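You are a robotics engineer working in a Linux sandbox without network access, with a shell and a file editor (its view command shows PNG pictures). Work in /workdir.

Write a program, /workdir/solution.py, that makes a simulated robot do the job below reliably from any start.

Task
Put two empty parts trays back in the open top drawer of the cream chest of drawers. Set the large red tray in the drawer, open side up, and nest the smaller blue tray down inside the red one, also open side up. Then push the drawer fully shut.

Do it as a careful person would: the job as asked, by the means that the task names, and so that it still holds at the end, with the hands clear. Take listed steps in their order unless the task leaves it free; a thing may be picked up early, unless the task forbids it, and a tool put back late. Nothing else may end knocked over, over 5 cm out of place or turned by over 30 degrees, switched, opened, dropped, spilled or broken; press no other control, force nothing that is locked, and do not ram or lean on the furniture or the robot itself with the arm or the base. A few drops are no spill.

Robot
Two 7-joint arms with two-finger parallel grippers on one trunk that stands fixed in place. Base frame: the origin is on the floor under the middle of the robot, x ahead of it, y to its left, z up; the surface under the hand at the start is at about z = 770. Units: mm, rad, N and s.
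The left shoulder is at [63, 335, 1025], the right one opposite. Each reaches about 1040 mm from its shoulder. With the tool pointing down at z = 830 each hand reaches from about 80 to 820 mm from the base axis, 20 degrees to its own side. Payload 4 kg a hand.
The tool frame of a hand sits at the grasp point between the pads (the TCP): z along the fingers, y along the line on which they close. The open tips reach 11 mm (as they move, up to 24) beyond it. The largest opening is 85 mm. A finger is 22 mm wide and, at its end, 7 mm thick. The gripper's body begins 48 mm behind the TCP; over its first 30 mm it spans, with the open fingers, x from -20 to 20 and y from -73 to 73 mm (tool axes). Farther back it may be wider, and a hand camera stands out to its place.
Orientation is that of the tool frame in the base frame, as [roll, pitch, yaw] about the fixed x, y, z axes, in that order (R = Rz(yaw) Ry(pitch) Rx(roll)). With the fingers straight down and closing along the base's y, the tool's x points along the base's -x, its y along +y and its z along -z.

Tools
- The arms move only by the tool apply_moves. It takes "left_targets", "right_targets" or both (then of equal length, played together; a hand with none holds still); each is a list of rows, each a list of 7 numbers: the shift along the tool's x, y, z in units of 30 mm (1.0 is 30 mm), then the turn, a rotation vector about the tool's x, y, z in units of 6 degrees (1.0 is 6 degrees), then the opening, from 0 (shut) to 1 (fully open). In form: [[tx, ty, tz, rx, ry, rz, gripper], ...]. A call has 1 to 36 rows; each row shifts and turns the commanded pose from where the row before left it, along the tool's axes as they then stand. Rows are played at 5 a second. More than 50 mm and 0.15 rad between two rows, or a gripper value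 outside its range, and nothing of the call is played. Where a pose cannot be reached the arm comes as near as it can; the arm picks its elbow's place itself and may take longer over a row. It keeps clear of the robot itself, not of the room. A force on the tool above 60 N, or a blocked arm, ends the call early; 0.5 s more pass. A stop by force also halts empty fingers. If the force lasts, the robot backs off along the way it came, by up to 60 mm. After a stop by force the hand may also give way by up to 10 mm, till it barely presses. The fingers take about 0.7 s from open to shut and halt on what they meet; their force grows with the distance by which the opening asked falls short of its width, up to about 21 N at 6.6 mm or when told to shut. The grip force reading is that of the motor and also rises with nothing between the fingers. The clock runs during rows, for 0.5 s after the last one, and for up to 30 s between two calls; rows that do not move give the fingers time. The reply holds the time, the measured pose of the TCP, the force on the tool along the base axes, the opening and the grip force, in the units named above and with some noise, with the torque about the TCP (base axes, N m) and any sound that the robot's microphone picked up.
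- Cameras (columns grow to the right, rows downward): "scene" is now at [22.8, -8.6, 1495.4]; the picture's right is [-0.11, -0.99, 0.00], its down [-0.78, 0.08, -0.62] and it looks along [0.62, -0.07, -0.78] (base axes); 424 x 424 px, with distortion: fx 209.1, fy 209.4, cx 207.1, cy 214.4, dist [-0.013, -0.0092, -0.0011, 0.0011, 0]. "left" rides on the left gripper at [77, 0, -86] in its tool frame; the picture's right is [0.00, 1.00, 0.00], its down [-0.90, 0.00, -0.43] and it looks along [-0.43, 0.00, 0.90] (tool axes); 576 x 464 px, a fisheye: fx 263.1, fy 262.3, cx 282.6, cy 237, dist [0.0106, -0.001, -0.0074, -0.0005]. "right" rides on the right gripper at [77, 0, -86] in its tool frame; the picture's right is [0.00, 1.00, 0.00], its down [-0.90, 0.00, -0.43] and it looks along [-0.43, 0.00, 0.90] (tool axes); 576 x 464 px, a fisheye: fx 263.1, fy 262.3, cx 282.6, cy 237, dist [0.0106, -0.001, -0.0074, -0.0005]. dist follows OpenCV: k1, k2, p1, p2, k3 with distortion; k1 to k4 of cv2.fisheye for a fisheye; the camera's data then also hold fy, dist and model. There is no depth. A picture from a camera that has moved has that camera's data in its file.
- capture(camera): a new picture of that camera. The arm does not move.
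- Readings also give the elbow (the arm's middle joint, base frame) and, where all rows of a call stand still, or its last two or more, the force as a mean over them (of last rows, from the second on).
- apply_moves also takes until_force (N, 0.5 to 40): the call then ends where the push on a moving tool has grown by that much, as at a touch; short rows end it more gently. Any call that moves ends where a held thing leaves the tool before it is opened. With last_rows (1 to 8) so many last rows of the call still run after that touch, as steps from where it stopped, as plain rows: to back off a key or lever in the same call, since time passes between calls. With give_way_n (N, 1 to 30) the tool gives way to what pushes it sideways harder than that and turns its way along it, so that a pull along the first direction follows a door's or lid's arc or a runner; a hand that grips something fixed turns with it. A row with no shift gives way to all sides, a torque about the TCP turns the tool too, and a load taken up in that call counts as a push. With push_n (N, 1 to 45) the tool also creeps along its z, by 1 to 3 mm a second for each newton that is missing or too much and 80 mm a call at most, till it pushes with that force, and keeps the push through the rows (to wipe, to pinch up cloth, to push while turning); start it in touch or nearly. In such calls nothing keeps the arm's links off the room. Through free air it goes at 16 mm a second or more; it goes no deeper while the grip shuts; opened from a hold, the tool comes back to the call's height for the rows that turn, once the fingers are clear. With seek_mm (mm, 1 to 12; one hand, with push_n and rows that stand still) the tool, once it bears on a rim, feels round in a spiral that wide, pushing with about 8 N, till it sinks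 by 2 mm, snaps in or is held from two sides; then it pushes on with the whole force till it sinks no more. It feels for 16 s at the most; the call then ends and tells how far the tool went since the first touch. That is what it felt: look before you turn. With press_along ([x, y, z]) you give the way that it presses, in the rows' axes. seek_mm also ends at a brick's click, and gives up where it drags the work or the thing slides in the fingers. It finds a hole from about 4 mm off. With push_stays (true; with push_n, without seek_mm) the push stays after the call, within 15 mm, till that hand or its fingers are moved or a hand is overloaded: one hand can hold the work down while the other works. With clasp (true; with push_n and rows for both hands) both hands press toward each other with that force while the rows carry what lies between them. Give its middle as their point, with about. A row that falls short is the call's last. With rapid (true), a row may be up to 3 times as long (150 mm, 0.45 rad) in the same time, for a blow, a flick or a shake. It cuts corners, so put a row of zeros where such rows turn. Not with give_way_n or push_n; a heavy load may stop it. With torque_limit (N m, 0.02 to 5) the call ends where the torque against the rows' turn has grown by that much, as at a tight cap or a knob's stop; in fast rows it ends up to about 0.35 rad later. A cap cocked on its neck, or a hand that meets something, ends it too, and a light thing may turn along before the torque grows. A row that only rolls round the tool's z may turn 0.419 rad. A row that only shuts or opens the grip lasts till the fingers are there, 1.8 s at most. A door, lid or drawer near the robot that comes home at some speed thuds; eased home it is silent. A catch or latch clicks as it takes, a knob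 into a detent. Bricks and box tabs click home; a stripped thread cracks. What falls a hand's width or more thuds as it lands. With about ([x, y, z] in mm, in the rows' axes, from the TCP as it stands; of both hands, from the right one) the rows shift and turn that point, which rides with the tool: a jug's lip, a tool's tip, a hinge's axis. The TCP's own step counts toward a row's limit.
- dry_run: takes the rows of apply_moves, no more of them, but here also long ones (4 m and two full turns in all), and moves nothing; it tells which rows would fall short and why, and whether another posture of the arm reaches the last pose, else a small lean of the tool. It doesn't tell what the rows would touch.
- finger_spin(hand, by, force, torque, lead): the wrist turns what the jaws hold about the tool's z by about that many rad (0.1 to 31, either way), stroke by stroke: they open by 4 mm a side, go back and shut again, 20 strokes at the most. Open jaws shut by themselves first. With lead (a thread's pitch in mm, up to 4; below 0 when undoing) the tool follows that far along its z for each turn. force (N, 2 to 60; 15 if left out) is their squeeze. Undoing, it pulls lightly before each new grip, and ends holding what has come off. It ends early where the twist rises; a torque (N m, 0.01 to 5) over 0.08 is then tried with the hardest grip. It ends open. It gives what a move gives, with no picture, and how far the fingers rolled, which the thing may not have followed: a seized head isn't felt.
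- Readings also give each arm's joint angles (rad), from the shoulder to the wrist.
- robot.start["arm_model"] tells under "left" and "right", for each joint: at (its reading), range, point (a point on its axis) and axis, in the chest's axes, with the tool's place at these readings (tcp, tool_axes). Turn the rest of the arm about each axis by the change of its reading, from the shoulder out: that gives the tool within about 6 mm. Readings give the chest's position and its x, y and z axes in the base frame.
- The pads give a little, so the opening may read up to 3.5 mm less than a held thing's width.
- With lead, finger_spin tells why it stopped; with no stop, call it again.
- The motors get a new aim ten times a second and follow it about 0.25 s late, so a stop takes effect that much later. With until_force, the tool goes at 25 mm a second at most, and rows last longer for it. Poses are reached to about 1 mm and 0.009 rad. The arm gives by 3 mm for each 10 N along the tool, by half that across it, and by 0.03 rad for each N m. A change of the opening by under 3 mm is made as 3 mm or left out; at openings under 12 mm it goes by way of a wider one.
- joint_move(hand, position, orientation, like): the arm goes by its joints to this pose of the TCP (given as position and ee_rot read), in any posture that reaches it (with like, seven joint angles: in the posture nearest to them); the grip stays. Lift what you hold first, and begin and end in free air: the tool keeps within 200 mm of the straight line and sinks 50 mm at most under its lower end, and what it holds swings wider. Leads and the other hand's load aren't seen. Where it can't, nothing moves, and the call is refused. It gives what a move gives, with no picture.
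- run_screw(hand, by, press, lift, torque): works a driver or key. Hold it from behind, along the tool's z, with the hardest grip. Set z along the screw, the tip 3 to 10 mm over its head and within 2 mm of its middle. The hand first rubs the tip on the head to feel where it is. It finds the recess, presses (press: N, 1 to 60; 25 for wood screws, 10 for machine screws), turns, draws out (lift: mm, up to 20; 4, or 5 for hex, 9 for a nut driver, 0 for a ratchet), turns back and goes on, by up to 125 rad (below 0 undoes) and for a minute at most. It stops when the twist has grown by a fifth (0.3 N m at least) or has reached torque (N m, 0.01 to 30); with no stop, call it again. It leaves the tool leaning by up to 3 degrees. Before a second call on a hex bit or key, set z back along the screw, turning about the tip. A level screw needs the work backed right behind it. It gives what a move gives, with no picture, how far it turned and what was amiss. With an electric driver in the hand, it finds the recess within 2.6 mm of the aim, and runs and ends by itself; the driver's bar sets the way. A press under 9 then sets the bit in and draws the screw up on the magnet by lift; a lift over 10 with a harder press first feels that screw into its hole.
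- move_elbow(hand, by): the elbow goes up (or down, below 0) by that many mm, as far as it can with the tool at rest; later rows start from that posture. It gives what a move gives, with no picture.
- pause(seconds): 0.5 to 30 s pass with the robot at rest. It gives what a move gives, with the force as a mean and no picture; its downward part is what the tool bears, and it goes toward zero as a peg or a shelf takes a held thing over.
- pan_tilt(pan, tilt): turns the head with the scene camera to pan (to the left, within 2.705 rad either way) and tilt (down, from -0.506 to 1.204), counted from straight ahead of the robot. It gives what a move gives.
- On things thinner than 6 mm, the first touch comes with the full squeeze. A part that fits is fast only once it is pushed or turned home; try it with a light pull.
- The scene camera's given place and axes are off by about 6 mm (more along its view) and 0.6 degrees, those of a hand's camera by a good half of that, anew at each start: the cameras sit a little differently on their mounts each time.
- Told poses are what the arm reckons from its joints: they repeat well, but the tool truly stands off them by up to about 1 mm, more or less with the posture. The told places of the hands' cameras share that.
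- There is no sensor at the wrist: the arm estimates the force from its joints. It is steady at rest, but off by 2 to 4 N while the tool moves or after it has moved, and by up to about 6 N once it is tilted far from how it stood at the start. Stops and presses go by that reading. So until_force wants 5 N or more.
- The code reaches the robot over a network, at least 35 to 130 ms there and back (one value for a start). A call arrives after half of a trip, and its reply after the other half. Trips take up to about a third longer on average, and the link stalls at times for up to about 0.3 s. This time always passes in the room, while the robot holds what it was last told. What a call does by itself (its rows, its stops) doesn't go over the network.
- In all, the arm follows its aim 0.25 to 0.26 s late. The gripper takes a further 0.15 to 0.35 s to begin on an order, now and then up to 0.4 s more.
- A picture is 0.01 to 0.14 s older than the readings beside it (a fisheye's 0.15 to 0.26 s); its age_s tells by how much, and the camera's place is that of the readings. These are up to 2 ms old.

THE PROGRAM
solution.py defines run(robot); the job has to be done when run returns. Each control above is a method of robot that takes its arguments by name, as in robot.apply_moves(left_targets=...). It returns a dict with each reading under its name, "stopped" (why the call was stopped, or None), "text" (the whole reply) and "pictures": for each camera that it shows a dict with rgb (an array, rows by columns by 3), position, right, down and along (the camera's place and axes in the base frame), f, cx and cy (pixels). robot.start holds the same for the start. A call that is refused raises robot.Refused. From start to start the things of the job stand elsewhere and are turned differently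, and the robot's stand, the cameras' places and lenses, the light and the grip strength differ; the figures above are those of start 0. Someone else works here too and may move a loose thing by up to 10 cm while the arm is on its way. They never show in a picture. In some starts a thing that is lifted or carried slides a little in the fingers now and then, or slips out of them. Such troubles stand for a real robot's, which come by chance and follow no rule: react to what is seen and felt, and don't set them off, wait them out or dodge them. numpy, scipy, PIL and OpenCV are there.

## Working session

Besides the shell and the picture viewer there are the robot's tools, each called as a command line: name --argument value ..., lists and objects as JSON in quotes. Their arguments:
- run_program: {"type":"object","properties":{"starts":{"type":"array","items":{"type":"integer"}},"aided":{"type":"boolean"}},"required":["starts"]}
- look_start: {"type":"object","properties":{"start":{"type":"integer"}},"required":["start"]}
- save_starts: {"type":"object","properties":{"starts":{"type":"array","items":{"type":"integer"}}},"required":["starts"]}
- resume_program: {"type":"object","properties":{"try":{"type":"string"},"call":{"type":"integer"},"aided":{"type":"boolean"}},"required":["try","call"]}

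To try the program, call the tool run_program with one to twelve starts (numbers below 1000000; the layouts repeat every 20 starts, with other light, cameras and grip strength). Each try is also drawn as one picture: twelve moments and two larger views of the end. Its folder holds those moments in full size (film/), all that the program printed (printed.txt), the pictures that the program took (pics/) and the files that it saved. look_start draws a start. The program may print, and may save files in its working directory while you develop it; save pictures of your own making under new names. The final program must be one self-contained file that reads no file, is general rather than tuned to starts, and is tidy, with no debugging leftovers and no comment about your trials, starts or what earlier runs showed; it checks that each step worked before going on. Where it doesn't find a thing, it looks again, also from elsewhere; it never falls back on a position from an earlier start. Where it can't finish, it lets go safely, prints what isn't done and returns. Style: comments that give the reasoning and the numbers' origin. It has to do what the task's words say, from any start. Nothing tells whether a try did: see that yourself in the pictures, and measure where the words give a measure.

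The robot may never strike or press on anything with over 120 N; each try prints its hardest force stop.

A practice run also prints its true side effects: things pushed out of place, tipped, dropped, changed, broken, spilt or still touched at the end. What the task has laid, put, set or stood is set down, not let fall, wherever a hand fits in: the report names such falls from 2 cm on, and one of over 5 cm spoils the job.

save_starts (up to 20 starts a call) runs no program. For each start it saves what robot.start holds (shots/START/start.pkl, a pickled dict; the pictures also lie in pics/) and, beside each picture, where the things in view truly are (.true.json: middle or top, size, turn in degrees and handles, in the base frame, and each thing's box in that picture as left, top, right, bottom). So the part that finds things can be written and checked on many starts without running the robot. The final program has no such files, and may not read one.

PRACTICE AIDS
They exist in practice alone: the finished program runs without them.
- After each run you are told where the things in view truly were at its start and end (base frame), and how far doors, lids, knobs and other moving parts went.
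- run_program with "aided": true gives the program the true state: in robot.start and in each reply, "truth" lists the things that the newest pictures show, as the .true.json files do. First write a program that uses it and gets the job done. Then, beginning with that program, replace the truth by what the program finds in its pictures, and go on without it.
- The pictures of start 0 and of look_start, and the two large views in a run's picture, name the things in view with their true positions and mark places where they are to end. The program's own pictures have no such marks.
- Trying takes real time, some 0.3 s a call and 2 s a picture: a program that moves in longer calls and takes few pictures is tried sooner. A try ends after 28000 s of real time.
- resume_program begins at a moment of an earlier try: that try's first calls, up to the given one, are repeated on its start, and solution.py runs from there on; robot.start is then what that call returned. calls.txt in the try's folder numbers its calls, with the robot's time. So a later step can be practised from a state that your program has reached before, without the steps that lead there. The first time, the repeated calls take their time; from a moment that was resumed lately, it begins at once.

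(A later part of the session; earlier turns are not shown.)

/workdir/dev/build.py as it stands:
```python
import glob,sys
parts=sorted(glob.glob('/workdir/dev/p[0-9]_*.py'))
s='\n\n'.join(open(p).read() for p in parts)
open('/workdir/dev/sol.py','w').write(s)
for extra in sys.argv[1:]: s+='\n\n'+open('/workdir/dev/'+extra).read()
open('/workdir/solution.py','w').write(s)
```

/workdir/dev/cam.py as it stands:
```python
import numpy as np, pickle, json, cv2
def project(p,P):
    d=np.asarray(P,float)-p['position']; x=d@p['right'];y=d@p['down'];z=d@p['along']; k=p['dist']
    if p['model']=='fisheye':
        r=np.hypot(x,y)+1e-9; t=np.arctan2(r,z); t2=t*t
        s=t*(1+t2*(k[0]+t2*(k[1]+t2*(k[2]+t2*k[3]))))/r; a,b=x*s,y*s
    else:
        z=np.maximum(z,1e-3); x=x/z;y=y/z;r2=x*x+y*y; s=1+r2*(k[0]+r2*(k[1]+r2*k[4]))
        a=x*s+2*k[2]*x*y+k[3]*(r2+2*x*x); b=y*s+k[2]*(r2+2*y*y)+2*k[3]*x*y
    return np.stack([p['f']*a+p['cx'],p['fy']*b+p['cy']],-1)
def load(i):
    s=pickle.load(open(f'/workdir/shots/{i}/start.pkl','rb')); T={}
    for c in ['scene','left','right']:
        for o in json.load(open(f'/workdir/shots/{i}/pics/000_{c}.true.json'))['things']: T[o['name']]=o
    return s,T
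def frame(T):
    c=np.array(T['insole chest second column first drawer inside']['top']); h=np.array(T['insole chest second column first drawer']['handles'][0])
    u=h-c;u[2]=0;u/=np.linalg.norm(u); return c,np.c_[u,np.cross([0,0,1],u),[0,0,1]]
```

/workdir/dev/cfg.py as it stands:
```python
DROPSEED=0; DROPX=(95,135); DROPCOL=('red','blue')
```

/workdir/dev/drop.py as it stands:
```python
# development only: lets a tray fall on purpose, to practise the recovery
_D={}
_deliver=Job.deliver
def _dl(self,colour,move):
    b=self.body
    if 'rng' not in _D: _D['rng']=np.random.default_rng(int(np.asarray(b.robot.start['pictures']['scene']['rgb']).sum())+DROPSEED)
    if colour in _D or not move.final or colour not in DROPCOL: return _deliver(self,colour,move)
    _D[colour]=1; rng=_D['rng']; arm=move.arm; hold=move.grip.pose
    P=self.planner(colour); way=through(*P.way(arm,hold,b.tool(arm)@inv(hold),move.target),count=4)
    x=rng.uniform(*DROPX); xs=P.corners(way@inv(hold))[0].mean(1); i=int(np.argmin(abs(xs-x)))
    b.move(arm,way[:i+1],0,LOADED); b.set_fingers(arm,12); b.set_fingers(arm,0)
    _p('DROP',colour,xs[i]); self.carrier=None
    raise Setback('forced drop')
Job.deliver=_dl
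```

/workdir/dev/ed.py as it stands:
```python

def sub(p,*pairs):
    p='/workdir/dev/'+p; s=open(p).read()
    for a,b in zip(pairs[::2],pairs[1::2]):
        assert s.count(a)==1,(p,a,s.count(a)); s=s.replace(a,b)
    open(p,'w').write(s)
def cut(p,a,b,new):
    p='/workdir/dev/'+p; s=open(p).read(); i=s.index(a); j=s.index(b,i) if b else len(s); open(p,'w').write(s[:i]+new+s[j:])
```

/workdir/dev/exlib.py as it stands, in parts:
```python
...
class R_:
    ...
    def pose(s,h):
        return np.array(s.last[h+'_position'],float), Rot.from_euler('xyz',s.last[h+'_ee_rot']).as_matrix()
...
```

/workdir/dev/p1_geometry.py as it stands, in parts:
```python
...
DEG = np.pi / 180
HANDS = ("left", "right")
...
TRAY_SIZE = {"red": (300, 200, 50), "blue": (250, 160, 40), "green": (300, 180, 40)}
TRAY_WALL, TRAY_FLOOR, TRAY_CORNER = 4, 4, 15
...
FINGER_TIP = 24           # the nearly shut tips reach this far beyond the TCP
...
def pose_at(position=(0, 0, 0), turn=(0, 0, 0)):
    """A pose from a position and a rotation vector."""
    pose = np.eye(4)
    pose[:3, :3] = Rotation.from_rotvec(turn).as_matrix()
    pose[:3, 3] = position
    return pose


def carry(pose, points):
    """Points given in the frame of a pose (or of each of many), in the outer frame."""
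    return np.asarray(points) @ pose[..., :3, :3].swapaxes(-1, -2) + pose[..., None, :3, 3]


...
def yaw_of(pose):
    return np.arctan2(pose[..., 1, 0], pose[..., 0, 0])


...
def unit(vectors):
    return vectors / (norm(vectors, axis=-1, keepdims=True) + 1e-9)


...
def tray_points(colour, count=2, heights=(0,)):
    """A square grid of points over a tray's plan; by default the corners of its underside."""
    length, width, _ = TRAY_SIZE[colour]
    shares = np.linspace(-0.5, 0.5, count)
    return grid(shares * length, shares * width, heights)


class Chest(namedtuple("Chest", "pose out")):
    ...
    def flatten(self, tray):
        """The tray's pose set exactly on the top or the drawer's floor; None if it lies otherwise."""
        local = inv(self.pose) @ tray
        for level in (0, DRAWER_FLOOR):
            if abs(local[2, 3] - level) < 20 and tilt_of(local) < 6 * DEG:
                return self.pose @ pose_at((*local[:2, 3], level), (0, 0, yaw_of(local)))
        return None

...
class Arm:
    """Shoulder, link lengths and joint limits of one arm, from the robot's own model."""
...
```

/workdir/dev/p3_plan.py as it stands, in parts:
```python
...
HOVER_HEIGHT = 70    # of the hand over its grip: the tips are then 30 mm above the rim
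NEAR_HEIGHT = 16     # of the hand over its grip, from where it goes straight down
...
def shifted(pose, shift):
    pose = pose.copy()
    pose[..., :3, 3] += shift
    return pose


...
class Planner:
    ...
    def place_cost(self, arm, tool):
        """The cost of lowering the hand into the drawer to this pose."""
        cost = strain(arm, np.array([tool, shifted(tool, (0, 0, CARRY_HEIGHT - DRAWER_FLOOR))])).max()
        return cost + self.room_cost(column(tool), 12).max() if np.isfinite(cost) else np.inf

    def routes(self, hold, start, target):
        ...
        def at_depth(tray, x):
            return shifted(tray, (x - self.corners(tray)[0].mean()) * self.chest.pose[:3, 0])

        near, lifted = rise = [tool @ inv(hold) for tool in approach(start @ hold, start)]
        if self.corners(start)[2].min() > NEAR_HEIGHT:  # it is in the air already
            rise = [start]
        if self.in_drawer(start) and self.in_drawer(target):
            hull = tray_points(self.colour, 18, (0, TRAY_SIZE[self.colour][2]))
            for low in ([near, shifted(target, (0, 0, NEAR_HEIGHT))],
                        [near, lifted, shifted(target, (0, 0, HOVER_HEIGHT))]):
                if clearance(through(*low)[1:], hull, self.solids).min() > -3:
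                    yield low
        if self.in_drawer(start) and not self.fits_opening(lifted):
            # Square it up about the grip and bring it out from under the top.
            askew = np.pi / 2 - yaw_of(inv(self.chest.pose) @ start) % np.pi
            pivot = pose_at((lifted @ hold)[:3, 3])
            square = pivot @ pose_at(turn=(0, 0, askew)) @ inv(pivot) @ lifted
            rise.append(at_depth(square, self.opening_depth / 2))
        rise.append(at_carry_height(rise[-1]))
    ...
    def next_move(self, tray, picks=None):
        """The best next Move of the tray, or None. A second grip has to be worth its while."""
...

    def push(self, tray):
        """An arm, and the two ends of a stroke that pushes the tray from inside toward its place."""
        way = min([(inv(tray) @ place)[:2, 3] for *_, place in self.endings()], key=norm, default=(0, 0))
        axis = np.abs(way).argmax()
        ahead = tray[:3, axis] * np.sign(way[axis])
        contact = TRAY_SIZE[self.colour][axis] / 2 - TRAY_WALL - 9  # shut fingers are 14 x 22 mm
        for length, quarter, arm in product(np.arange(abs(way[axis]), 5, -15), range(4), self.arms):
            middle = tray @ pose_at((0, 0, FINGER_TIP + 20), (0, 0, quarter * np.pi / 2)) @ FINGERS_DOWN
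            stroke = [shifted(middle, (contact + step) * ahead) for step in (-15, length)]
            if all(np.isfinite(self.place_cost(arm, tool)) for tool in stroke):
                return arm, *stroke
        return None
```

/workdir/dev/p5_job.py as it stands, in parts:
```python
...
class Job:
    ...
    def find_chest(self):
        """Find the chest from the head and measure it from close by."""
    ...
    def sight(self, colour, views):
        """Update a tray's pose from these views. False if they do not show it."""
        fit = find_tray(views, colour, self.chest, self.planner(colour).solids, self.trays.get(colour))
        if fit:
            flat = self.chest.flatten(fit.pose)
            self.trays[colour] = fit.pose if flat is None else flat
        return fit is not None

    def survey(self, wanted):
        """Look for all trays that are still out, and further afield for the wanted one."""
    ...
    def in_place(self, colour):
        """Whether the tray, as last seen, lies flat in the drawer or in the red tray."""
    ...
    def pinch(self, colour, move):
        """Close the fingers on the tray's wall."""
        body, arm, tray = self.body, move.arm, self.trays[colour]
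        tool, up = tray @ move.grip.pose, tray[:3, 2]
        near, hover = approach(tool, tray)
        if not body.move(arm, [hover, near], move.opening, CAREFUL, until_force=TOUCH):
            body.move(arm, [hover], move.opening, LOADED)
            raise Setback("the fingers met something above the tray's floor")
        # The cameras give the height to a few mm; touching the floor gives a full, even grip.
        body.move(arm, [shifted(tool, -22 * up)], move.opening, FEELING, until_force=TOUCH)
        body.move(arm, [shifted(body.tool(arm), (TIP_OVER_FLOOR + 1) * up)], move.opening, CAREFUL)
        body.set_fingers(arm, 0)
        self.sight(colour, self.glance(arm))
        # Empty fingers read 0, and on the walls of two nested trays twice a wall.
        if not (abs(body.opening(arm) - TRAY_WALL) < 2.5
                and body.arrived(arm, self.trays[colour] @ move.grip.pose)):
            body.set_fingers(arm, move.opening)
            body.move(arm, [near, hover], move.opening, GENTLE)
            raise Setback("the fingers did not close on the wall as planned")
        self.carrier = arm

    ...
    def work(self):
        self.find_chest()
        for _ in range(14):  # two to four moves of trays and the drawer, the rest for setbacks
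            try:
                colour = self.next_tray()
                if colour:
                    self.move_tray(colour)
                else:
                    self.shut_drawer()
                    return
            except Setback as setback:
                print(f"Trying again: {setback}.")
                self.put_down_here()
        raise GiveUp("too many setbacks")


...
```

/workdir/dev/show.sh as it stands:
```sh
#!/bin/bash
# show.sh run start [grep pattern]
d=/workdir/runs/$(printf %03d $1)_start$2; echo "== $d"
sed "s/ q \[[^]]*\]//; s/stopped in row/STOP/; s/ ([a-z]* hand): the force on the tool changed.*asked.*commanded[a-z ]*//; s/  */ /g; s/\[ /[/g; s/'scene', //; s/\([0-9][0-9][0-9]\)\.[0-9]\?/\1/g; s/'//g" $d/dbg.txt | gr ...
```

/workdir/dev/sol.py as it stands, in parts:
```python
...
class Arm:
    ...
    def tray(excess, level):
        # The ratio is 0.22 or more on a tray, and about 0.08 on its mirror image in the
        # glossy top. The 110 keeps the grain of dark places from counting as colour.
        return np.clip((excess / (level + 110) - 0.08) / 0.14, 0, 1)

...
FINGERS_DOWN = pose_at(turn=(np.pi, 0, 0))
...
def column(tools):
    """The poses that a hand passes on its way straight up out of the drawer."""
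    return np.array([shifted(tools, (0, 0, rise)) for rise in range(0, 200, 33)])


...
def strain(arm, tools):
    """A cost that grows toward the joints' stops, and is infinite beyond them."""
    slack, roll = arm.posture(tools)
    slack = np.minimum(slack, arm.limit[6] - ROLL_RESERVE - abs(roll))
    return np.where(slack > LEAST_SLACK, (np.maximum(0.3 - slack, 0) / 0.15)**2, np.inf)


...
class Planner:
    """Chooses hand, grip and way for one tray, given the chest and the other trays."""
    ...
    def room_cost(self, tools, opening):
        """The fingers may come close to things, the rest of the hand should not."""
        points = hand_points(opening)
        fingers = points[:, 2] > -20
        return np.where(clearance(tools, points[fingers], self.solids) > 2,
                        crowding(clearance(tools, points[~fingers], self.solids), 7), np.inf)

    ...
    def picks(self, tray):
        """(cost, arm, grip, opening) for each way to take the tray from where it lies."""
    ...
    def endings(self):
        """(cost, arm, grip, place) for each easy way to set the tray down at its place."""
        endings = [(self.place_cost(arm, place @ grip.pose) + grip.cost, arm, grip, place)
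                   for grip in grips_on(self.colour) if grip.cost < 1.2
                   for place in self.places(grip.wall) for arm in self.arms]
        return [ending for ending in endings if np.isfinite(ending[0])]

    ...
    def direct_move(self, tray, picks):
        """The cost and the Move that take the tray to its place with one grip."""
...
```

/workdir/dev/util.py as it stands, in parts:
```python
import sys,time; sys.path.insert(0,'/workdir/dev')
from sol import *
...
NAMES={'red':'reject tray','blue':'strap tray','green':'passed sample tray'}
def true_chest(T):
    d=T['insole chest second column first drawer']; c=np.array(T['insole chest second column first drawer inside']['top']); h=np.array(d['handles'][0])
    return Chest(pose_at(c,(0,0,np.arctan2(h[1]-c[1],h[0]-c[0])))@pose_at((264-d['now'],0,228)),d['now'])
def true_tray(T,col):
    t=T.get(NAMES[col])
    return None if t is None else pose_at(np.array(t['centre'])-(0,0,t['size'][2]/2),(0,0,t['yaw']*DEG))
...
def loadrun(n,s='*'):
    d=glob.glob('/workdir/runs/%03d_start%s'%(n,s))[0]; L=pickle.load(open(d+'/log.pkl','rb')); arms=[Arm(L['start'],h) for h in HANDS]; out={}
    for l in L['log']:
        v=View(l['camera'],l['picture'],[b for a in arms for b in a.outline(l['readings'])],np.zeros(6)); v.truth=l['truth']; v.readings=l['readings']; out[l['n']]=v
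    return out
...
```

```bash
cd /workdir && ls runs/010_start9 && cat runs/010_start9/printed.txt | head -40; echo; cat runs/010_start0/printed.txt | head; cut -c1-200 runs/010_start9/dbg.txt | tail -70
```

```text
calls.txt
dbg.txt
film
film.png
log.pkl
pics
printed.txt
solution.py
Trying again: forced drop.
Trying again: forced drop.
Not done (no hand can take the blue tray where it lies): the blue tray is not put away, the drawer is not shut.

Trying again: forced drop.
Trying again: forced drop.
Trying again: the fingers did not close on the wall as planned.
Done: the trays are nested in the drawer, and the drawer is shut.
  #23 t58 r 4  [ 727.5 -308.4 1041.3] F [-0.4  0.2  1.8] op 44.5 q [-0.03, 0.76, -0.46, 0.87, 0.61, 1.38, 2.12]  
  #24 t60 r 4  [ 727.5 -308.4 1041.3] F [-0.3  0.2  1.8] op 3.9 q [-0.03, 0.76, -0.46, 0.87, 0.61, 1.38, 2.12]  
find red ['scene', 'right'] at [ 800.  -184.3 1040.1] yaw -129 tilt 0.0 ERR [-4.  -3.3  6.1] yaw 0.2 truetilt 0 sup 0.83
  #27 t67 r 30  [ 360.3  -39.9 1119.1] F [-0.6 -0.2 -0.3] op 3.9 q [0.59, 0.48, -0.11, 1.05, -0.13, 1.91, -0.52]  
  #28 t68 r 4  [ 360.3  -39.8 1119. ] F [-0.9 -0.3  1.7] op 12.1 q [0.59, 0.49, -0.11, 1.04, -0.12, 1.92, -0.53]  thud
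  #29 t70 r 4  [ 360.3  -39.8 1119. ] F [-1.  -0.2  1.7] op 0.0 q [0.59, 0.49, -0.11, 1.04, -0.12, 1.92, -0.53]  
DROP red 116.45943397671925
SETBACK forced drop
  #30 t72 r 4  [ 359.8  -40.  1145.1] F [-0.9 -0.4  0.7] op 16.0 q [0.6, 0.49, -0.11, 0.96, -0.13, 2.0, -0.54]  
  #31 t75 r 0  [ 424.5 -548.3 1179.8] F [0.1 1.1 1.7] op 16.0 q [-0.53, 0.28, 0.03, 1.1, -0.01, 1.76, 0.02]  
find red ['scene'] at [ 413.5 -178.1  812.1] yaw -82 tilt 0.0 ERR [-4.5 -0.1  6.1] yaw 0.0 truetilt 0 sup 0.98
find blue ['scene'] at [ 635.5  148.3 1035.1] yaw -180 tilt 0.0 ERR [ 2.5 -1.7  6.1] yaw -1.0 truetilt 0 sup 1.00
find green ['scene'] at [ 927.3 -607.8 1034.9] yaw -173 tilt 0.0 ERR [ 1.3 -2.8  5.9] yaw -0.4 truetilt 0 sup 0.98
  #33 t81 r 22  [ 430.6 -127.3 1180.1] F [-1.2 -2.5  0.3] op 16.0 q [0.11, 0.33, -0.62, 1.09, 0.2, 1.78, 1.34]  
  #35 t86 r 26  [ 427.7 -127.7 1179.5] F [-3.5 -1.   0.5] op 16.0 q [0.44, 0.27, -0.09, 1.11, 0.02, 1.76, -1.5]  
find blue ['scene', 'right', 'right'] at [ 633.5  150.1 1035.4] yaw -180 tilt 0.0 ERR [0.5 0.1 6.4] yaw -0.9 truetilt 0 sup 1.00
find red ['scene', 'right', 'right'] at [ 419.1 -177.9  811.1] yaw -82 tilt 0.0 ERR [1.1 0.1 5.1] yaw -0.0 truetilt 0 sup 1.00
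find blue ['scene', 'right', 'right'] at [ 633.4  150.1 1035.4] yaw -180 tilt 0.0 ERR [0.4 0.1 6.4] yaw -0.9 truetilt 0 sup 1.00
PLAN red left w2 lean0 s0 op44 final (128,24,89)
  #37 t90 r 3  [ 427.6 -127.6 1179.8] F [-3.  -1.5  0.6] op 16.0 q [0.44, 0.27, -0.09, 1.12, 0.02, 1.76, -1.5]  
  #38 t95 r 0  [ 424.4 -548.  1179.8] F [-0.9 -1.1  1.9] op 16.0 q [-0.52, 0.28, 0.04, 1.09, -0.01, 1.77, 0.01]  
  #39 t101 l 30  [ 399.3  -32.1 1119.6] F [-0.1  0.6  0.4] op 44.9 q [0.42, 0.56, -0.82, 1.02, 0.4, 1.71, 1.9]  
  #40 t102 l 3  [ 398.3  -30.6 1120.8] F [ 0.9 -2.3  1. ] op 44.9 q [0.41, 0.55, -0.82, 1.02, 0.39, 1.7, 1.91]  
  #41 t110 l 36 7 [398.7 -31.3 948.7] F [ 1.4 -0.9  1. ] op 44.9 q [0.35, 0.66, -0.8, 1.46, 0.48, 1.23, 1.79]  
  #42 t113 l 13 7 [399.3 -30.8 890.1] F [1.9 0.  0.8] op 44.9 q [0.38, 0.72, -0.75, 1.55, 0.54, 1.09, 1.74]  
find red ['scene', 'left'] at [ 421.5 -178.6  810. ] yaw -82 tilt 0.0 ERR [ 3.5 -0.6  4. ] yaw -0.3 truetilt 0 sup 1.00
  #45 t117 l 14 7 [401.3 -32.1 835.1] F [ 0.5 -0.5  1.4] op 44.9 q [0.4, 0.8, -0.71, 1.6, 0.6, 0.97, 1.7]  
  #46 t121 l 18 7 [400.9 -33.7 806. ] F [-0.3  0.1  1.9] op 44.9 q [0.41, 0.84, -0.68, 1.64, 0.64, 0.89, 1.67] stopped in row 18 (left hand): the force on the tool changed by as much as was asked; the
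  #47 t122 l 3  [401.2 -32.2 809.9] F [ 0.   0.  -0.8] op 44.9 q [0.41, 0.83, -0.68, 1.64, 0.64, 0.9, 1.67]  
  #48 t124 l 4  [401.  -32.2 809.9] F [ 0.   0.5 -0.9] op 3.9 q [0.41, 0.83, -0.68, 1.63, 0.64, 0.9, 1.67]  
find red ['scene', 'left'] at [ 421.1 -179.7  811.6] yaw -83 tilt 0.0 ERR [ 3.1 -0.7  5.6] yaw -0.6 truetilt 0 sup 1.00
  #51 t126 l 4  [381.8 -32.3 836.2] F [ 2.  -1.3 -0.7] op 3.9 q [0.41, 0.78, -0.71, 1.65, 0.6, 0.94, 1.67]  
  #52 t128 l 11 7 [382.4 -32.5 809.9] F [ 0.5 -0.3  0. ] op 3.9 q [0.43, 0.82, -0.68, 1.68, 0.64, 0.88, 1.65] stopped in row 9 (left hand): the force on the tool changed by as much as was asked; the c
  #53 t130 l 4  [382.4 -32.5 809.9] F [ 0.8 -0.4 -0.3] op 16.0 q [0.43, 0.82, -0.68, 1.68, 0.64, 0.88, 1.65]  
  #54 t132 l 7  [382.1 -32.7 865.5] F [ 2.  -1.3  0.1] op 16.0 q [0.39, 0.74, -0.74, 1.63, 0.57, 1.0, 1.7]  
  #55 t135 l 11  [ 382.   -33.  1059.9] F [ 0.8 -0.9 -1.2] op 16.0 q [0.37, 0.55, -0.85, 1.26, 0.41, 1.5, 1.86]  
find red ['scene', 'left'] at [ 400.3 -179.3  810.3] yaw -83 tilt 0.0 ERR [3.3 0.7 4.3] yaw -0.4 truetilt 0 sup 1.00
  #58 t137 l 6  [ 382.3  -33.7 1144.6] F [0.9 0.1 1. ] op 16.0 q [0.44, 0.54, -0.85, 0.98, 0.4, 1.77, 1.9]  
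  #59 t143 l 0  [ 425.4  547.7 1180.1] F [ 1.3 -1.   0.9] op 16.0 q [-0.53, 0.28, 0.02, 1.1, -0.01, 1.76, 0.02]  
find blue ['scene'] at [ 635.4  148.2 1035.1] yaw -180 tilt 0.0 ERR [ 2.4 -1.8  6.1] yaw -0.8 truetilt 0 sup 1.00
find green ['scene'] at [ 928.2 -607.9 1034.9] yaw -174 tilt 0.0 ERR [ 2.2 -2.9  5.9] yaw -0.8 truetilt 0 sup 1.00
PLAN blue left w0 lean0 s0 op44 final (128,29,-90)
  #61 t148 l 19  [ 513.   146.9 1117.1] F [ 0.3 -0.1  1.5] op 44.1 q [0.11, 0.48, -0.5, 1.07, 0.22, 1.65, 1.02]  
find blue ['scene', 'left'] at [ 633.1  152.5 1034.2] yaw -179 tilt 0.0 ERR [0.1 2.5 5.2] yaw -0.2 truetilt 0 sup 1.00
  #64 t152 l 14 7 [ 510.   150.8 1062.4] F [ 0.4 -0.7  1. ] op 44.1 q [0.08, 0.47, -0.5, 1.25, 0.22, 1.47, 1.0]  
  #65 t155 l 17 7 [ 509.9  150.9 1034.5] F [ 2.  -1.   1.2] op 44.1 q [0.07, 0.48, -0.5, 1.33, 0.22, 1.39, 0.99] stopped in row 15 (left hand): the force on the tool changed by as much as was asked; t
  #66 t157 l 4  [ 509.7  151.2 1038.9] F [ 2.5 -0.2 -0.7] op 44.1 q [0.07, 0.48, -0.5, 1.32, 0.22, 1.4, 0.99]  
  #67 t158 l 4  [ 509.9  151.  1039.3] F [ 1.  -1.2  1.3] op 3.9 q [0.07, 0.48, -0.5, 1.31, 0.22, 1.41, 1.0]  
find blue ['scene', 'left'] at [ 632.8  153.2 1035. ] yaw -179 tilt 0.0 ERR [-0.2  3.2  6. ] yaw -0.0 truetilt 0 sup 1.00
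  #70 t164 l 26  [ 386.1  -61.4 1114.8] F [ 1.1  1.1 -1.1] op 3.9 q [0.52, 0.58, -0.78, 0.98, 0.4, 1.71, 1.88]  
  #71 t166 l 4  [ 385.8  -61.3 1115.3] F [1.6 1.3 1.8] op 12.1 q [0.52, 0.58, -0.78, 0.98, 0.4, 1.71, 1.88]  thud
  #72 t168 l 4  [ 385.8  -61.3 1115.3] F [1.4 1.3 1.8] op 0.0 q [0.52, 0.58, -0.78, 0.98, 0.4, 1.71, 1.88]  
DROP blue 128.21202066256842
SETBACK forced drop
  #73 t170 l 4  [ 385.7  -61.3 1144.4] F [ 0.6 -0.4 -0.5] op 16.0 q [0.55, 0.58, -0.77, 0.87, 0.41, 1.81, 1.9]  
  #74 t176 l 0  [ 424.6  547.6 1180.3] F [ 3.2 -0.4 -1.3] op 16.0 q [-0.52, 0.28, 0.04, 1.1, -0.01, 1.76, 0.02]  
find blue ['scene'] at [ 394.1 -185.1  807.1] yaw -84 tilt 0.0 ERR [-2.9 -0.1  2.1] yaw -1.3 truetilt 0 sup 0.98
find green ['scene'] at [ 928.7 -608.  1034.9] yaw -174 tilt 0.0 ERR [ 2.7 -3.   5.9] yaw -1.0 truetilt 0 sup 1.00
  #76 t179 r 13  [ 427.6 -127.2 1179.8] F [ 0.  -1.3  0.1] op 16.0 q [0.4, 0.27, -0.14, 1.11, 0.04, 1.76, -1.52]  
  #78 t185 r 26  [ 427.7 -127.8 1179.5] F [-0.2 -0.2  1.1] op 16.0 q [0.07, 0.33, -0.69, 1.1, 0.21, 1.77, 1.33]  
find blue ['scene', 'right', 'right'] at [ 397.7 -186.3  807. ] yaw -83 tilt 0.0 ERR [ 0.7 -1.3  2. ] yaw -0.1 truetilt 0 sup 0.99
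find red ['scene', 'right', 'right'] at [ 397.8 -180.1  811.5] yaw -83 tilt 0.0 ERR [ 0.8 -0.1  5.5] yaw -0.1 truetilt 0 sup 0.99
find blue ['scene', 'right', 'right'] at [ 397.7 -186.3  807. ] yaw -83 tilt 0.0 ERR [ 0.7 -1.3  2. ] yaw -0.1 truetilt 0 sup 0.99
PLAN none
  #80 t189 r 4  [ 446.7 -165.2 1180.2] F [-0.6  0.1 -0.1] op 16.0 q [-0.0, 0.33, -0.65, 1.09, 0.2, 1.78, 1.34]  
  #82 t195 r 26  [ 446.9 -165.  1180.4] F [-0.9  0.1  1.1] op 16.0 q [0.34, 0.27, -0.1, 1.11, 0.03, 1.76, -1.51]  
find blue ['right', 'right'] at [ 398.  -186.1  807. ] yaw -83 tilt 0.0 ERR [ 1.  -1.1  2. ] yaw 0.0 truetilt 0 sup 0.99
PLAN none
  #84 t199 r 3  [ 446.8 -165.  1180.5] F [-1.   0.   1.1] op 16.0 q [0.33, 0.27, -0.1, 1.11, 0.03, 1.76, -1.5]  
  #85 t204 r 0  [ 424.6 -547.5 1180.1] F [-0.7  0.7  0.7] op 16.0 q [-0.52, 0.28, 0.03, 1.1, -0.01, 1.76, 0.02]  
```

```bash
cd /workdir && cat > dev/t12.py <<'E'
from util import *
V=loadrun(10,9); n=max(V); v=V[n]; T=v.truth
L=pickle.load(open('/workdir/runs/010_start9/log.pkl','rb')); arms=[Arm(L['start'],h) for h in HANDS]
ch=true_chest(T); tr={c:true_tray(T,c) for c in NAMES}
for c in tr: print(c,(inv(ch.pose)@tr[c])[:3,3],yaw_of(inv(ch.pose)@tr[c])/DEG)
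for flat in (0,1):
    if flat: tr={c:ch.flatten(p) for c,p in tr.items()}
    P=Planner(arms,ch,tr,'blue'); pk=P.picks(tr['blue']); print(len(pk),len(P.endings()))
    for c,a,g,o in sorted(pk,key=lambda p:p[0])[:6]: print(c,a.hand,g.wall,g.cost,o)
    print(P.direct_move(tr['blue'],pk)[0])
print([k for k in T])
E
python3 dev/t12.py; grep chest runs/010_start9/dbg.txt; for s in 0 2 3 6; do dev/show.sh 10 $s "PLAN|DROP|SETBACK"; done
```

```text
red [ 128.6   24.  -228. ] 90.07094964030807
blue [ 129.2   29.  -224. ] -89.92905035969193
green [-345.3  509.7    0. ] 0.07094964030807838
40 58
3.0 left 0 0.0 16
3.0 left 0 0.0 16
3.0 right 0 0.0 16
3.111111111111111 left 0 0.1111111111111111 16
3.111111111111111 left 0 0.1111111111111111 16
3.4096 left 0 0.4096 16
3.0
0 58
inf
['reject tray', 'insole chest second column first drawer inside', 'strap tray', 'insole chest second column first drawer', 'chest', 'passed sample tray', 'insole chest third column first drawer', 'insole chest first column first drawer']
chest ['scene'] [ 506.8 -143.  1011.1] yaw -173.5 out 298.4 sup 0.80 ERR [15.1  0.5  2.1] yaw -0.4 out -1.6
chest ['scene'] [ 556.8 -118.4 1006.2] yaw -167.6 out 363.9 sup 0.21 ERR [-37.5 -17.8  -2.8] yaw 5.5 out 63.9
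chest ['scene'] [ 333.3 -878.6  997.5] yaw 129.1 out 371.6 sup 0.17 ERR [276.1 709.8 -11.5] yaw -57.8 out 71.6
chest ['scene', 'left', 'right', 'right', 'right'] [ 524.6 -140.  1015.1] yaw -173.1 out 301.7 sup 0.85 ERR [-3.  -0.3  6.1] yaw -0.0 out 1.7
== /workdir/runs/010_start0
PLAN red right w0 lean-10 s0 op44 final (135,-23,89)
DROP red 1045874694014125
SETBACK forced drop
PLAN red right w0 lean-10 s-56 op44 final (135,-23,89)
PLAN blue left w2 lean10 s0 op44 spot (-125,-79,89)
PLAN blue right w0 lean0 s0 op44 final (128,-29,90)
DROP blue 128441812897523
SETBACK forced drop
PLAN blue right w0 lean-10 s-44 op16 final (131,-29,91)
SETBACK the fingers did not close on the wall as planned
PLAN blue right w0 lean-10 s-19 op16 final (131,-29,90)
== /workdir/runs/010_start2
PLAN red right w2 lean20 s0 op44 final (128,24,89)
DROP red 1288543095325374
SETBACK forced drop
PLAN red right w2 lean0 s0 op44 final (128,24,89)
PLAN blue left w2 lean0 s0 op44 final (127,30,90)
DROP blue 98.33327893673544
SETBACK forced drop
PLAN blue right w2 lean0 s0 op44 final (124,30,90)
== /workdir/runs/010_start3
PLAN red right w2 lean30 s24 op44 final (129,23,89)
PLAN red right w2 lean10 s0 op44 final (129,23,89)
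DROP red 1149404363464427
SETBACK forced drop
PLAN red left w2 lean0 s0 op44 final (129,23,89)
PLAN blue right w0 lean0 s0 op44 final (131,36,-90)
DROP blue 1165656769867003
SETBACK forced drop
PLAN blue left w2 lean0 s0 op44 final (131,29,89)
== /workdir/runs/010_start6
PLAN red right w2 lean20 s0 op44 final (129,24,89)
DROP red 129254853221403
SETBACK forced drop
PLAN red right w2 lean0 s0 op44 final (129,24,89)
PLAN blue left w2 lean0 s0 op44 spot (-175,-359,112)
PLAN blue right w2 lean10 s0 op44 final (128,29,90)
DROP blue 1248272740004325
SETBACK forced drop
PLAN blue right w2 lean0 s0 op16 final (127,28,90)
```

```bash
cd /workdir && cat > /tmp/e.py <<'E'
import sys; sys.path.insert(0,'/workdir/dev')
from ed import *
sub('p3_plan.py','''            for low in ([near, shifted(target, (0, 0, NEAR_HEIGHT))],
                        [near, lifted, shifted(target, (0, 0, HOVER_HEIGHT))]):
''','''            for low in ([near, lifted, shifted(target, (0, 0, HOVER_HEIGHT))],
                        [near, shifted(target, (0, 0, NEAR_HEIGHT)), shifted(target, (0, 0, HOVER_HEIGHT))]):
''')
sub('p5_job.py','''            self.trays[colour] = fit.pose if flat is None else flat
''','''            self.trays[colour] = fit.pose if flat is None else flat
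            if flat is not None and colour == "blue" and "red" in self.trays and self.in_place(colour):
                self.trays[colour] = shifted(flat, (0, 0, TRAY_FLOOR))
''',
'''        self.find_chest()
        for _ in range(14):''','''        self.find_chest()
        setbacks = []
        for _ in range(14):''',
'''                print(f"Trying again: {setback}.")
''','''                setbacks.append(str(setback))
                if setbacks.count(str(setback)) > 4:
                    raise
                print(f"Trying again: {setback}.")
''',
'''"the fingers met something above the tray's floor"''','''"the fingers do not get into the tray, which may lie upside down"''')
E
python3 /tmp/e.py && python3 dev/build.py hook.py cfg.py drop.py && cat > dev/t13.py <<'E'
from util import *
from multiprocessing import Pool
def one(k):
    rng=np.random.default_rng(k); s,T=load(k%20)[:2] if isinstance(load(k%20),tuple) else (None,None)
    arms=[Arm(s,h) for h in HANDS]; ch=true_chest(T); col=sys.argv[1]
    P=Planner(arms,ch,{}, 'red')
    if col=='blue':
        E=P.endings(); red=min(E,key=lambda e:e[0]+rng.uniform(0,2))[3]@pose_at((*rng.normal(0,3,2),0),(0,0,rng.normal(0,.01)))
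        while 1:
            l=pose_at((rng.uniform(-21,21),rng.uniform(-16,16),4),(0,0,rng.normal(0,4)*DEG))
            if (abs(carry(l,tray_points('blue'))[:,:2])<(147,97)).all(): break
        tr={'red':red,'blue':red@l}
    else:
        while 1:
            l=pose_at((rng.uniform(40,160),rng.uniform(-64,64),-228),(0,0,rng.normal(90,8)*DEG)); c=carry(l,tray_points('red'))
            if c[:,0].max()<256 and abs(c[:,1]).max()<214: break
        tr={'red':ch.pose@l}
    log=[]
    for i in range(4):
        P=Planner(arms,ch,tr,col); m=P.next_move(tr[col])
        if m: log.append('final' if m.final else 'spot'); break
        p=P.push(tr[col])
        if not p: log.append('FAIL %s %.0f'%(l[:2,3],yaw_of(l)/DEG)); break
        d=p[2][:3,3]-p[1][:3,3]; tr[col]=shifted(tr[col],d-15*unit(d)); log.append('push')
    return k,log
from collections import Counter
R=Pool(8).map(one,range(120)); print(Counter(' '.join(x.split()[0] for x in l) for k,l in R)); [print(r) for r in R if 'FAIL' in r[1][-1]]
E
sed -n 1,30p dev/cam.py | grep -A8 "def load"; nproc; OMP_NUM_THREADS=1 python3 dev/t13.py blue;  OMP_NUM_THREADS=1 python3 dev/t13.py red
```

```text
def load(i):
    s=pickle.load(open(f'/workdir/shots/{i}/start.pkl','rb')); T={}
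    for c in ['scene','left','right']:
        for o in json.load(open(f'/workdir/shots/{i}/pics/000_{c}.true.json'))['things']: T[o['name']]=o
    return s,T
def frame(T):
    c=np.array(T['insole chest second column first drawer inside']['top']); h=np.array(T['insole chest second column first drawer']['handles'][0])
    u=h-c;u[2]=0;u/=np.linalg.norm(u); return c,np.c_[u,np.cross([0,0,1],u),[0,0,1]]
2
Counter({'final': 105, 'spot': 11, 'push final': 4})
Counter({'final': 100, 'push final': 15, 'push push final': 3, 'push FAIL': 2})
(39, ['push', 'FAIL [100.2   5. ] 91'])
(71, ['push', 'FAIL [70.4  3.5] 89'])
```

```bash
cd /workdir && cat > dev/t14.py <<'E'
from util import *
for k,l in ((19,pose_at((100.2,5,-228),(0,0,91*DEG))),(11,pose_at((70.4,3.5,-228),(0,0,89*DEG)))):
    s,T=load(k); arms=[Arm(s,h) for h in HANDS]; ch=true_chest(T); tr={'red':ch.pose@l}
    for i in range(2):
        P=Planner(arms,ch,tr,'red'); print(k,'at',(inv(ch.pose)@tr['red'])[:3,3],'picks',len(P.picks(tr['red'])),'ends',set(tuple((inv(ch.pose)@e[3])[:2,3].round()) for e in P.endings()))
        p=P.push(tr['red']); 
        if p: d=p[2][:3,3]-p[1][:3,3]; tr['red']=shifted(tr['red'],d-15*unit(d))
    for y in (-160,-120,120,160):
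      for a in arms:
        t=[ch.pose@pose_at((128,y,-228+44),(0,0,q*np.pi/2))@FINGERS_DOWN for q in range(4)]
        print(y,a.hand,[(round(float(strain(a,x[None])[0]),1),round(float(strain(a,shifted(x,(0,0,296))[None])[0]),1),round(float(P.room_cost(column(x),12).max()),1)) for x in t])
E
python3 dev/t14.py
```

```text
19 at [ 100.2    5.  -228. ] picks 0 ends {(np.float64(128.0), np.float64(24.0)), (np.float64(128.0), np.float64(-24.0))}
19 at [ 113.3    5.2 -228. ] picks 0 ends {(np.float64(128.0), np.float64(24.0)), (np.float64(128.0), np.float64(-24.0))}
-160 left [(inf, inf, inf), (inf, inf, 0.7), (inf, inf, inf), (inf, inf, inf)]
-160 right [(0.4, 0.4, inf), (0.0, 0.0, 0.7), (0.0, 0.0, inf), (0.0, 0.0, inf)]
-120 left [(inf, inf, 0.0), (inf, inf, 0.0), (inf, inf, 0.0), (inf, inf, inf)]
-120 right [(0.0, 0.0, 0.0), (0.0, 0.0, 0.0), (0.0, 0.0, 0.0), (0.0, 0.0, inf)]
120 left [(inf, inf, 0.0), (inf, inf, inf), (inf, inf, 0.0), (inf, inf, 0.0)]
120 right [(0.0, inf, 0.0), (0.0, inf, inf), (0.0, inf, 0.0), (1.4, inf, 0.0)]
160 left [(inf, inf, inf), (inf, inf, inf), (inf, inf, inf), (inf, inf, 0.7)]
160 right [(0.0, inf, inf), (0.0, inf, inf), (0.0, inf, inf), (1.9, inf, 0.7)]
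11 at [  70.4    3.5 -228. ] picks 77 ends {(np.float64(128.0), np.float64(24.0)), (np.float64(128.0), np.float64(-24.0))}
11 at [  97.6    3.  -228. ] picks 0 ends {(np.float64(128.0), np.float64(24.0)), (np.float64(128.0), np.float64(-24.0))}
-160 left [(0.0, 0.0, inf), (0.0, 0.0, 0.7), (0.0, 0.0, inf), (0.0, 0.0, inf)]
-160 right [(0.0, 0.0, inf), (0.0, 0.0, 0.7), (0.0, 0.0, inf), (0.0, 0.0, inf)]
-120 left [(0.0, 0.0, 0.0), (0.0, 0.0, 0.0), (0.0, 0.0, 0.0), (0.0, 0.0, inf)]
-120 right [(0.5, 0.5, 0.0), (0.1, 0.0, 0.0), (0.1, 0.0, 0.0), (0.1, 0.0, inf)]
120 left [(inf, inf, 0.0), (inf, inf, inf), (inf, inf, 0.0), (inf, inf, 0.0)]
120 right [(inf, inf, 0.0), (1.4, 0.0, inf), (1.4, 0.0, 0.0), (1.4, 0.0, 0.0)]
160 left [(inf, inf, inf), (inf, inf, inf), (inf, inf, inf), (inf, inf, 0.7)]
160 right [(inf, inf, inf), (1.3, 0.0, inf), (1.3, 0.0, inf), (1.3, 0.0, 0.7)]
```

```bash
cd /workdir && cat > /tmp/e.py <<'E'
import sys; sys.path.insert(0,'/workdir/dev')
from ed import *
cut('p3_plan.py','    def push(self, tray):',None,'''    def push(self, tray):
        """An arm, and the two ends of a stroke that pushes the tray from inside toward its place."""
        ways = {tuple((inv(tray) @ place)[:2, 3].round()) for *_, place in self.endings()}
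        for way in sorted(ways, key=norm):
            for axis in np.argsort(-np.abs(way)):
                ahead = tray[:3, axis] * np.sign(way[axis])
                contact = TRAY_SIZE[self.colour][axis] / 2 - TRAY_WALL - 9  # shut fingers: 14 x 22 mm
                for length, quarter, arm in product(np.arange(abs(way[axis]), 5, -15), range(4), self.arms):
                    middle = tray @ pose_at((0, 0, FINGER_TIP + 20), (0, 0, quarter * np.pi / 2))
                    stroke = [shifted(middle @ FINGERS_DOWN, (contact + step) * ahead) for step in (-15, length)]
                    if all(np.isfinite(self.place_cost(arm, tool)) for tool in stroke):
                        return arm, *stroke
        return None
''')
E
python3 /tmp/e.py && python3 dev/build.py hook.py cfg.py drop.py && sed -i 's/Pool(8)/Pool(2)/; s/range(120)/range(240)/' dev/t13.py && OMP_NUM_THREADS=1 python3 dev/t13.py red
```

```text
Counter({'final': 208, 'push final': 23, 'push push final': 9})
```

run_program --starts '[0,2,9]' --aided true

```text
start 0: the program ran to its end; ended at 282 s after 127 calls; force stops 0; side effects: done tray was dropped, not set down; picture: runs/011_start0/film.png
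truly, at the start (base frame, mm): reject tray middle [746.0, -3.0, 1023.0], turned -159.0 degrees; insole chest second column first drawer inside top [477.0, -185.0, 770.0], turned -176.0 degrees; strap tray middle [782.0, 382.0, 1018.0], turned -22.0 degrees; insole chest second column first drawer middle [449.0, -187.0, 829.0], slid to 300.0 (shut 0.0, open 420.0)
truly, at the end (base frame, mm): reject tray middle [686.0, -144.0, 795.0], turned -84.0 degrees; insole chest second column first drawer inside top [776.0, -162.0, 770.0], turned -176.0 degrees; strap tray middle [691.0, -144.0, 794.0], turned -84.0 degrees; insole chest second column first drawer middle [748.0, -164.0, 829.0], slid to -0.0 (shut 0.0, open 420.0); passed sample tray middle [753.0, -503.0, 1018.0], turned -176.0 degrees
truly, parts that move: insole chest second column first drawer slides from 0 (shut) to 420 (open) mm: 300 at the start, -0 to 300 on the way, -0 at the end; insole chest first column first drawer slides from 0 (shut) to 420 (open) mm: 0 at the start, 0 to 0 on the way, 0 at the end; insole chest first column second drawer slides from 0 (shut) to 420 (open) mm: 0 at the start, 0 to 0 on the way, 0 at the end; insole chest second column second drawer slides from 0 (shut) to 420 (open) mm: 0 at the start, 0 to 0 on the way, 0 at the end
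Trying again: forced drop.
Trying again: forced drop.
Done: the trays are nested in the drawer, and the drawer is shut.

start 2: the program ran to its end; ended at 265 s after 116 calls; force stops 0; side effects: done tray was dropped, not set down; picture: runs/011_start2/film.png
truly, at the start (base frame, mm): reject tray middle [695.0, -157.0, 1016.0], turned 94.0 degrees; insole chest second column first drawer inside top [489.0, -24.0, 763.0], turned 173.0 degrees; strap tray middle [767.0, 174.0, 1011.0], turned -26.0 degrees; insole chest second column first drawer middle [460.0, -21.0, 821.0], slid to 300.0 (shut 0.0, open 420.0)
truly, at the end (base frame, mm): reject tray middle [693.0, -75.0, 788.0], turned 84.0 degrees; strap tray middle [695.0, -77.0, 787.0], turned -96.0 degrees; insole chest second column first drawer middle [758.0, -57.0, 821.0], slid to -0.0 (shut 0.0, open 420.0); passed sample tray middle [665.0, -648.0, 1011.0], turned 173.0 degrees; insole chest third column first drawer middle [700.0, -541.0, 821.0], slid to 0.0 (shut 0.0, open 420.0)
truly, parts that move: insole chest second column first drawer slides from 0 (shut) to 420 (open) mm: 300 at the start, -0 to 300 on the way, -0 at the end; insole chest third column first drawer slides from 0 (shut) to 420 (open) mm: 0 at the start, 0 to 0 on the way, 0 at the end; insole chest second column second drawer slides from 0 (shut) to 420 (open) mm: 0 at the start, 0 to 0 on the way, 0 at the end; insole chest first column first drawer slides from 0 (shut) to 420 (open) mm: 0 at the start, 0 to 0 on the way, 0 at the end
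Trying again: forced drop.
Trying again: forced drop.
Done: the trays are nested in the drawer, and the drawer is shut.

start 9: the program ran to its end; ended at 323 s after 131 calls; force stops 0; side effects: done tray was dropped, not set down; picture: runs/011_start9/film.png
truly, at the start (base frame, mm): reject tray middle [804.0, -180.0, 1034.0], turned 51.0 degrees; insole chest second column first drawer inside top [486.0, -145.0, 781.0], turned -173.0 degrees; strap tray middle [633.0, 150.0, 1029.0], turned -179.0 degrees; insole chest second column first drawer middle [458.0, -148.0, 839.0], slid to 300.0 (shut 0.0, open 420.0)
truly, at the end (base frame, mm): reject tray middle [693.0, -144.0, 806.0], turned -83.0 degrees; strap tray middle [694.0, -151.0, 805.0], turned 97.0 degrees; insole chest second column first drawer middle [756.0, -112.0, 839.0], slid to -0.0 (shut 0.0, open 420.0)
truly, parts that move: insole chest second column first drawer slides from 0 (shut) to 420 (open) mm: 300 at the start, -0 to 300 on the way, -0 at the end; insole chest third column first drawer slides from 0 (shut) to 420 (open) mm: 0 at the start, 0 to 0 on the way, 0 at the end; insole chest first column first drawer slides from 0 (shut) to 420 (open) mm: 0 at the start, 0 to 0 on the way, 0 at the end
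Trying again: forced drop.
Trying again: the fingers did not close on the wall as planned.
Trying again: forced drop.
Done: the trays are nested in the drawer, and the drawer is shut.
```

```bash
cd /workdir && dev/show.sh 11 2 . 150 | sed -n '/DROP blue/,$p' | head -42; echo "DROPSEED=0; DROPX=(110,135); DROPCOL=('red',)" > dev/cfg.py; python3 dev/build.py hook.py cfg.py drop.py
```

```text
DROP blue 1092100372692719
SETBACK forced drop
 #74 t158 l 4 [427 78.7 1114] F [-0.3 1.5 0.3] op 16.0 
 #75 t162 l 0 [424 548 1149] F [-0.5 0.9 0. ] op 16.0 
find blue [scene] at [389 -50.3 775] yaw -92 tilt 0.0 ERR [2.4 0.7 -11.4] yaw 1.0 truetilt 0 sup 1.00
 #77 t166 r 17 [375 -9.8 1149] F [-0.9 -0.2 -0.2] op 16.0 
 #79 t172 r 26 [375 -10.5 1149] F [-1. 2. -0.6] op 16.0 
find blue [right, right] at [386 -50. 775 ] yaw -93 tilt 0.0 ERR [-0.2 1. -12. ] yaw 0.2 truetilt 0 sup 1.00
find red [right, right] at [394 -36. 779] yaw -96 tilt 0.0 ERR [-0.8 1. -8.1] yaw 0.1 truetilt 0 sup 0.98
find blue [right, right] at [386 -49.9 774] yaw -93 tilt 0.0 ERR [-0.2 1.1 -12.2] yaw 0.1 truetilt 0 sup 1.00
PLAN blue right w2 lean0 s0 op44 final (129,28,90)
 #81 t180 r 21 [393 72.3 1088] F [0.7 0.5 0.1] op 44.1 
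 #82 t181 r 3 [392 73.3 1089] F [0.3 0.9 0.4] op 44.1 
 #83 t189 r 36 7 [393 72.9 917] F [0. 0.7 1.5] op 44.1 
 #84 t192 r 12 7 [392 73.1 863] F [-1.3 -0.3 0.3] op 44.1 
find blue [right] at [385 -54.1 776] yaw -93 tilt 0.0 ERR [-1.3 -3.1 -10.2] yaw 0.1 truetilt 0 sup 1.00
 #87 t196 r 14 7 [391 68.4 808 ] F [-1. 0.8 -0.1] op 44.1 
 #88 t198 r 18 7 [392 69.8 794] F [0.7 -1.3 1.6] op 44.1 STOP 10
 #89 t200 r 3 [392 68.7 798] F [1.9 0. -0.5] op 44.1 
 #90 t202 r 4 [391 68.5 799] F [0.2 0.2 -0.8] op 3.9 
find blue [right] at [387 -55.8 777] yaw -93 tilt 0.0 ERR [-2. -0.8 -9.5] yaw 0.5 truetilt 0 sup 0.98
 #93 t204 r 6 [406 80.9 861] F [0.4 -1.4 -0.8] op 3.9 
find red [right] None
 #96 t209 r 22 7 [406 82.4 799] F [1.8 -0.5 1. ] op 3.9 STOP 17
 #97 t210 r 4 [406 81.3 799] F [1.9 0.5 1. ] op 16.0 
 #98 t212 r 7 [406 81.4 854] F [0.1 -0.4 -1. ] op 16.0 
 #99 t215 r 10 [406 82.3 1028] F [-0.4 -1.2 -1.7] op 16.0 
find red [right] at [393 -39.2 780] yaw -96 tilt 0.0 ERR [-1.2 -0.2 -7.6] yaw 0.4 truetilt 0 sup 0.98
find blue [right] at [395 -42.8 775] yaw -96 tilt 0.0 ERR [-1.8 -1.8 -11.2] yaw 0.5 truetilt 0 sup 0.98
 #102 t217 r 6 [406 82. 1113] F [0.5 -0.7 -0.7] op 16.0 
 #103 t221 r 0 [424 -547 1149] F [-0.4 -0.4 -0.4] op 16.0 
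 #104 t226 l 19 [186 11.1 1088] F [0.1 0.3 -0.8] op 0.0 
find red [left] at [394 -35.9 779] yaw -96 tilt 0.0 ERR [-0.7 3.1 -8.2] yaw 0.4 truetilt 0 sup 0.99
find blue [left] at [396 -37.6 776] yaw -96 tilt 0.0 ERR [-1. 3.4 -10.6] yaw 0.3 truetilt 0 sup 1.00
 #107 t228 l 6 [188 11.7 999] F [-0.5 1.2 0.5] op 0.0 
 #108 t231 l 14 7 [186 11.3 939] F [-0.6 0.3 -0.5] op 0.0 
 #109 t234 l 36 20 [219 7.7 940] F [-0.9 0.9 -0.1] op 0.0 STOP 11
 #110 t242 l 36 40 [380 -11. 936] F [-18.9 4.2 1.5] op 0.0 
 #111 t247 l 21 40 [477 -22.8 935] F [-19.3 4.3 -0.3] op 0.0 
 #112 t253 l 36 15 [507 -25.8 936 ] F [-5.5 3.2 0.9] op 0.0 STOP 27
 #113 t257 l 19 40 [507 -25.6 935] F [-4.3 2.4 1.9] op 0.0 STOP 17
 #114 t258 l 5 [438 -18.5 934] F [-0.2 0.3 -0.5] op 0.0 
```

run_program --starts '[2]' --aided true

```text
start 2: the program ran to its end; ended at 221 s after 95 calls; force stops 0; side effects: none; picture: runs/012_start2/film.png
truly, at the start (base frame, mm): reject tray middle [695.0, -157.0, 1016.0], turned 94.0 degrees; insole chest second column first drawer inside top [489.0, -24.0, 763.0], turned 173.0 degrees; strap tray middle [767.0, 174.0, 1011.0], turned -26.0 degrees; insole chest second column first drawer middle [460.0, -21.0, 821.0], slid to 300.0 (shut 0.0, open 420.0)
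truly, at the end (base frame, mm): reject tray middle [693.0, -73.0, 788.0], turned 83.0 degrees; strap tray middle [692.0, -77.0, 787.0], turned -97.0 degrees; insole chest second column first drawer middle [758.0, -57.0, 821.0], slid to -0.0 (shut 0.0, open 420.0); passed sample tray middle [665.0, -648.0, 1011.0], turned 173.0 degrees; insole chest third column first drawer middle [700.0, -541.0, 821.0], slid to 0.0 (shut 0.0, open 420.0)
truly, parts that move: insole chest second column first drawer slides from 0 (shut) to 420 (open) mm: 300 at the start, -0 to 300 on the way, -0 at the end; insole chest third column first drawer slides from 0 (shut) to 420 (open) mm: 0 at the start, 0 to 0 on the way, 0 at the end; insole chest second column second drawer slides from 0 (shut) to 420 (open) mm: 0 at the start, 0 to 0 on the way, 0 at the end; insole chest first column first drawer slides from 0 (shut) to 420 (open) mm: 0 at the start, 0 to 0 on the way, 0 at the end
Trying again: forced drop.
Done: the trays are nested in the drawer, and the drawer is shut.
```

```bash
cd /workdir && sed "s/raise Setback('forced drop')/raise GiveUp('forced drop')/" dev/drop.py > dev/drop2.py && python3 dev/build.py hook.py cfg.py drop2.py
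```

```text
(no output)
```

run_program --starts '[2]' --aided true

```text
start 2: the program ran to its end; ended at 75 s after 34 calls; force stops 0; side effects: reject tray was dropped, not set down; picture: runs/013_start2/film.png
truly, at the start (base frame, mm): reject tray middle [695.0, -157.0, 1016.0], turned 94.0 degrees; insole chest second column first drawer inside top [489.0, -24.0, 763.0], turned 173.0 degrees; strap tray middle [767.0, 174.0, 1011.0], turned -26.0 degrees; insole chest second column first drawer middle [460.0, -21.0, 821.0], slid to 300.0 (shut 0.0, open 420.0)
truly, at the end (base frame, mm): reject tray middle [392.0, -35.0, 788.0], turned 88.0 degrees; insole chest second column first drawer inside top [489.0, -24.0, 763.0], turned 173.0 degrees; strap tray middle [767.0, 174.0, 1011.0], turned -26.0 degrees; insole chest second column first drawer middle [460.0, -21.0, 821.0], slid to 300.0 (shut 0.0, open 420.0); passed sample tray middle [665.0, -648.0, 1011.0], turned 173.0 degrees; insole chest third column first drawer middle [700.0, -541.0, 821.0], slid to 0.0 (shut 0.0, open 420.0)
truly, parts that move: insole chest second column first drawer slides from 0 (shut) to 420 (open) mm: 300 at the start, 300 to 300 on the way, 300 at the end; insole chest third column first drawer slides from 0 (shut) to 420 (open) mm: 0 at the start, 0 to 0 on the way, 0 at the end; insole chest second column second drawer slides from 0 (shut) to 420 (open) mm: 0 at the start, 0 to 0 on the way, 0 at the end
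Not done (forced drop): the red tray is not put away, the blue tray is not put away, the drawer is not shut.
```

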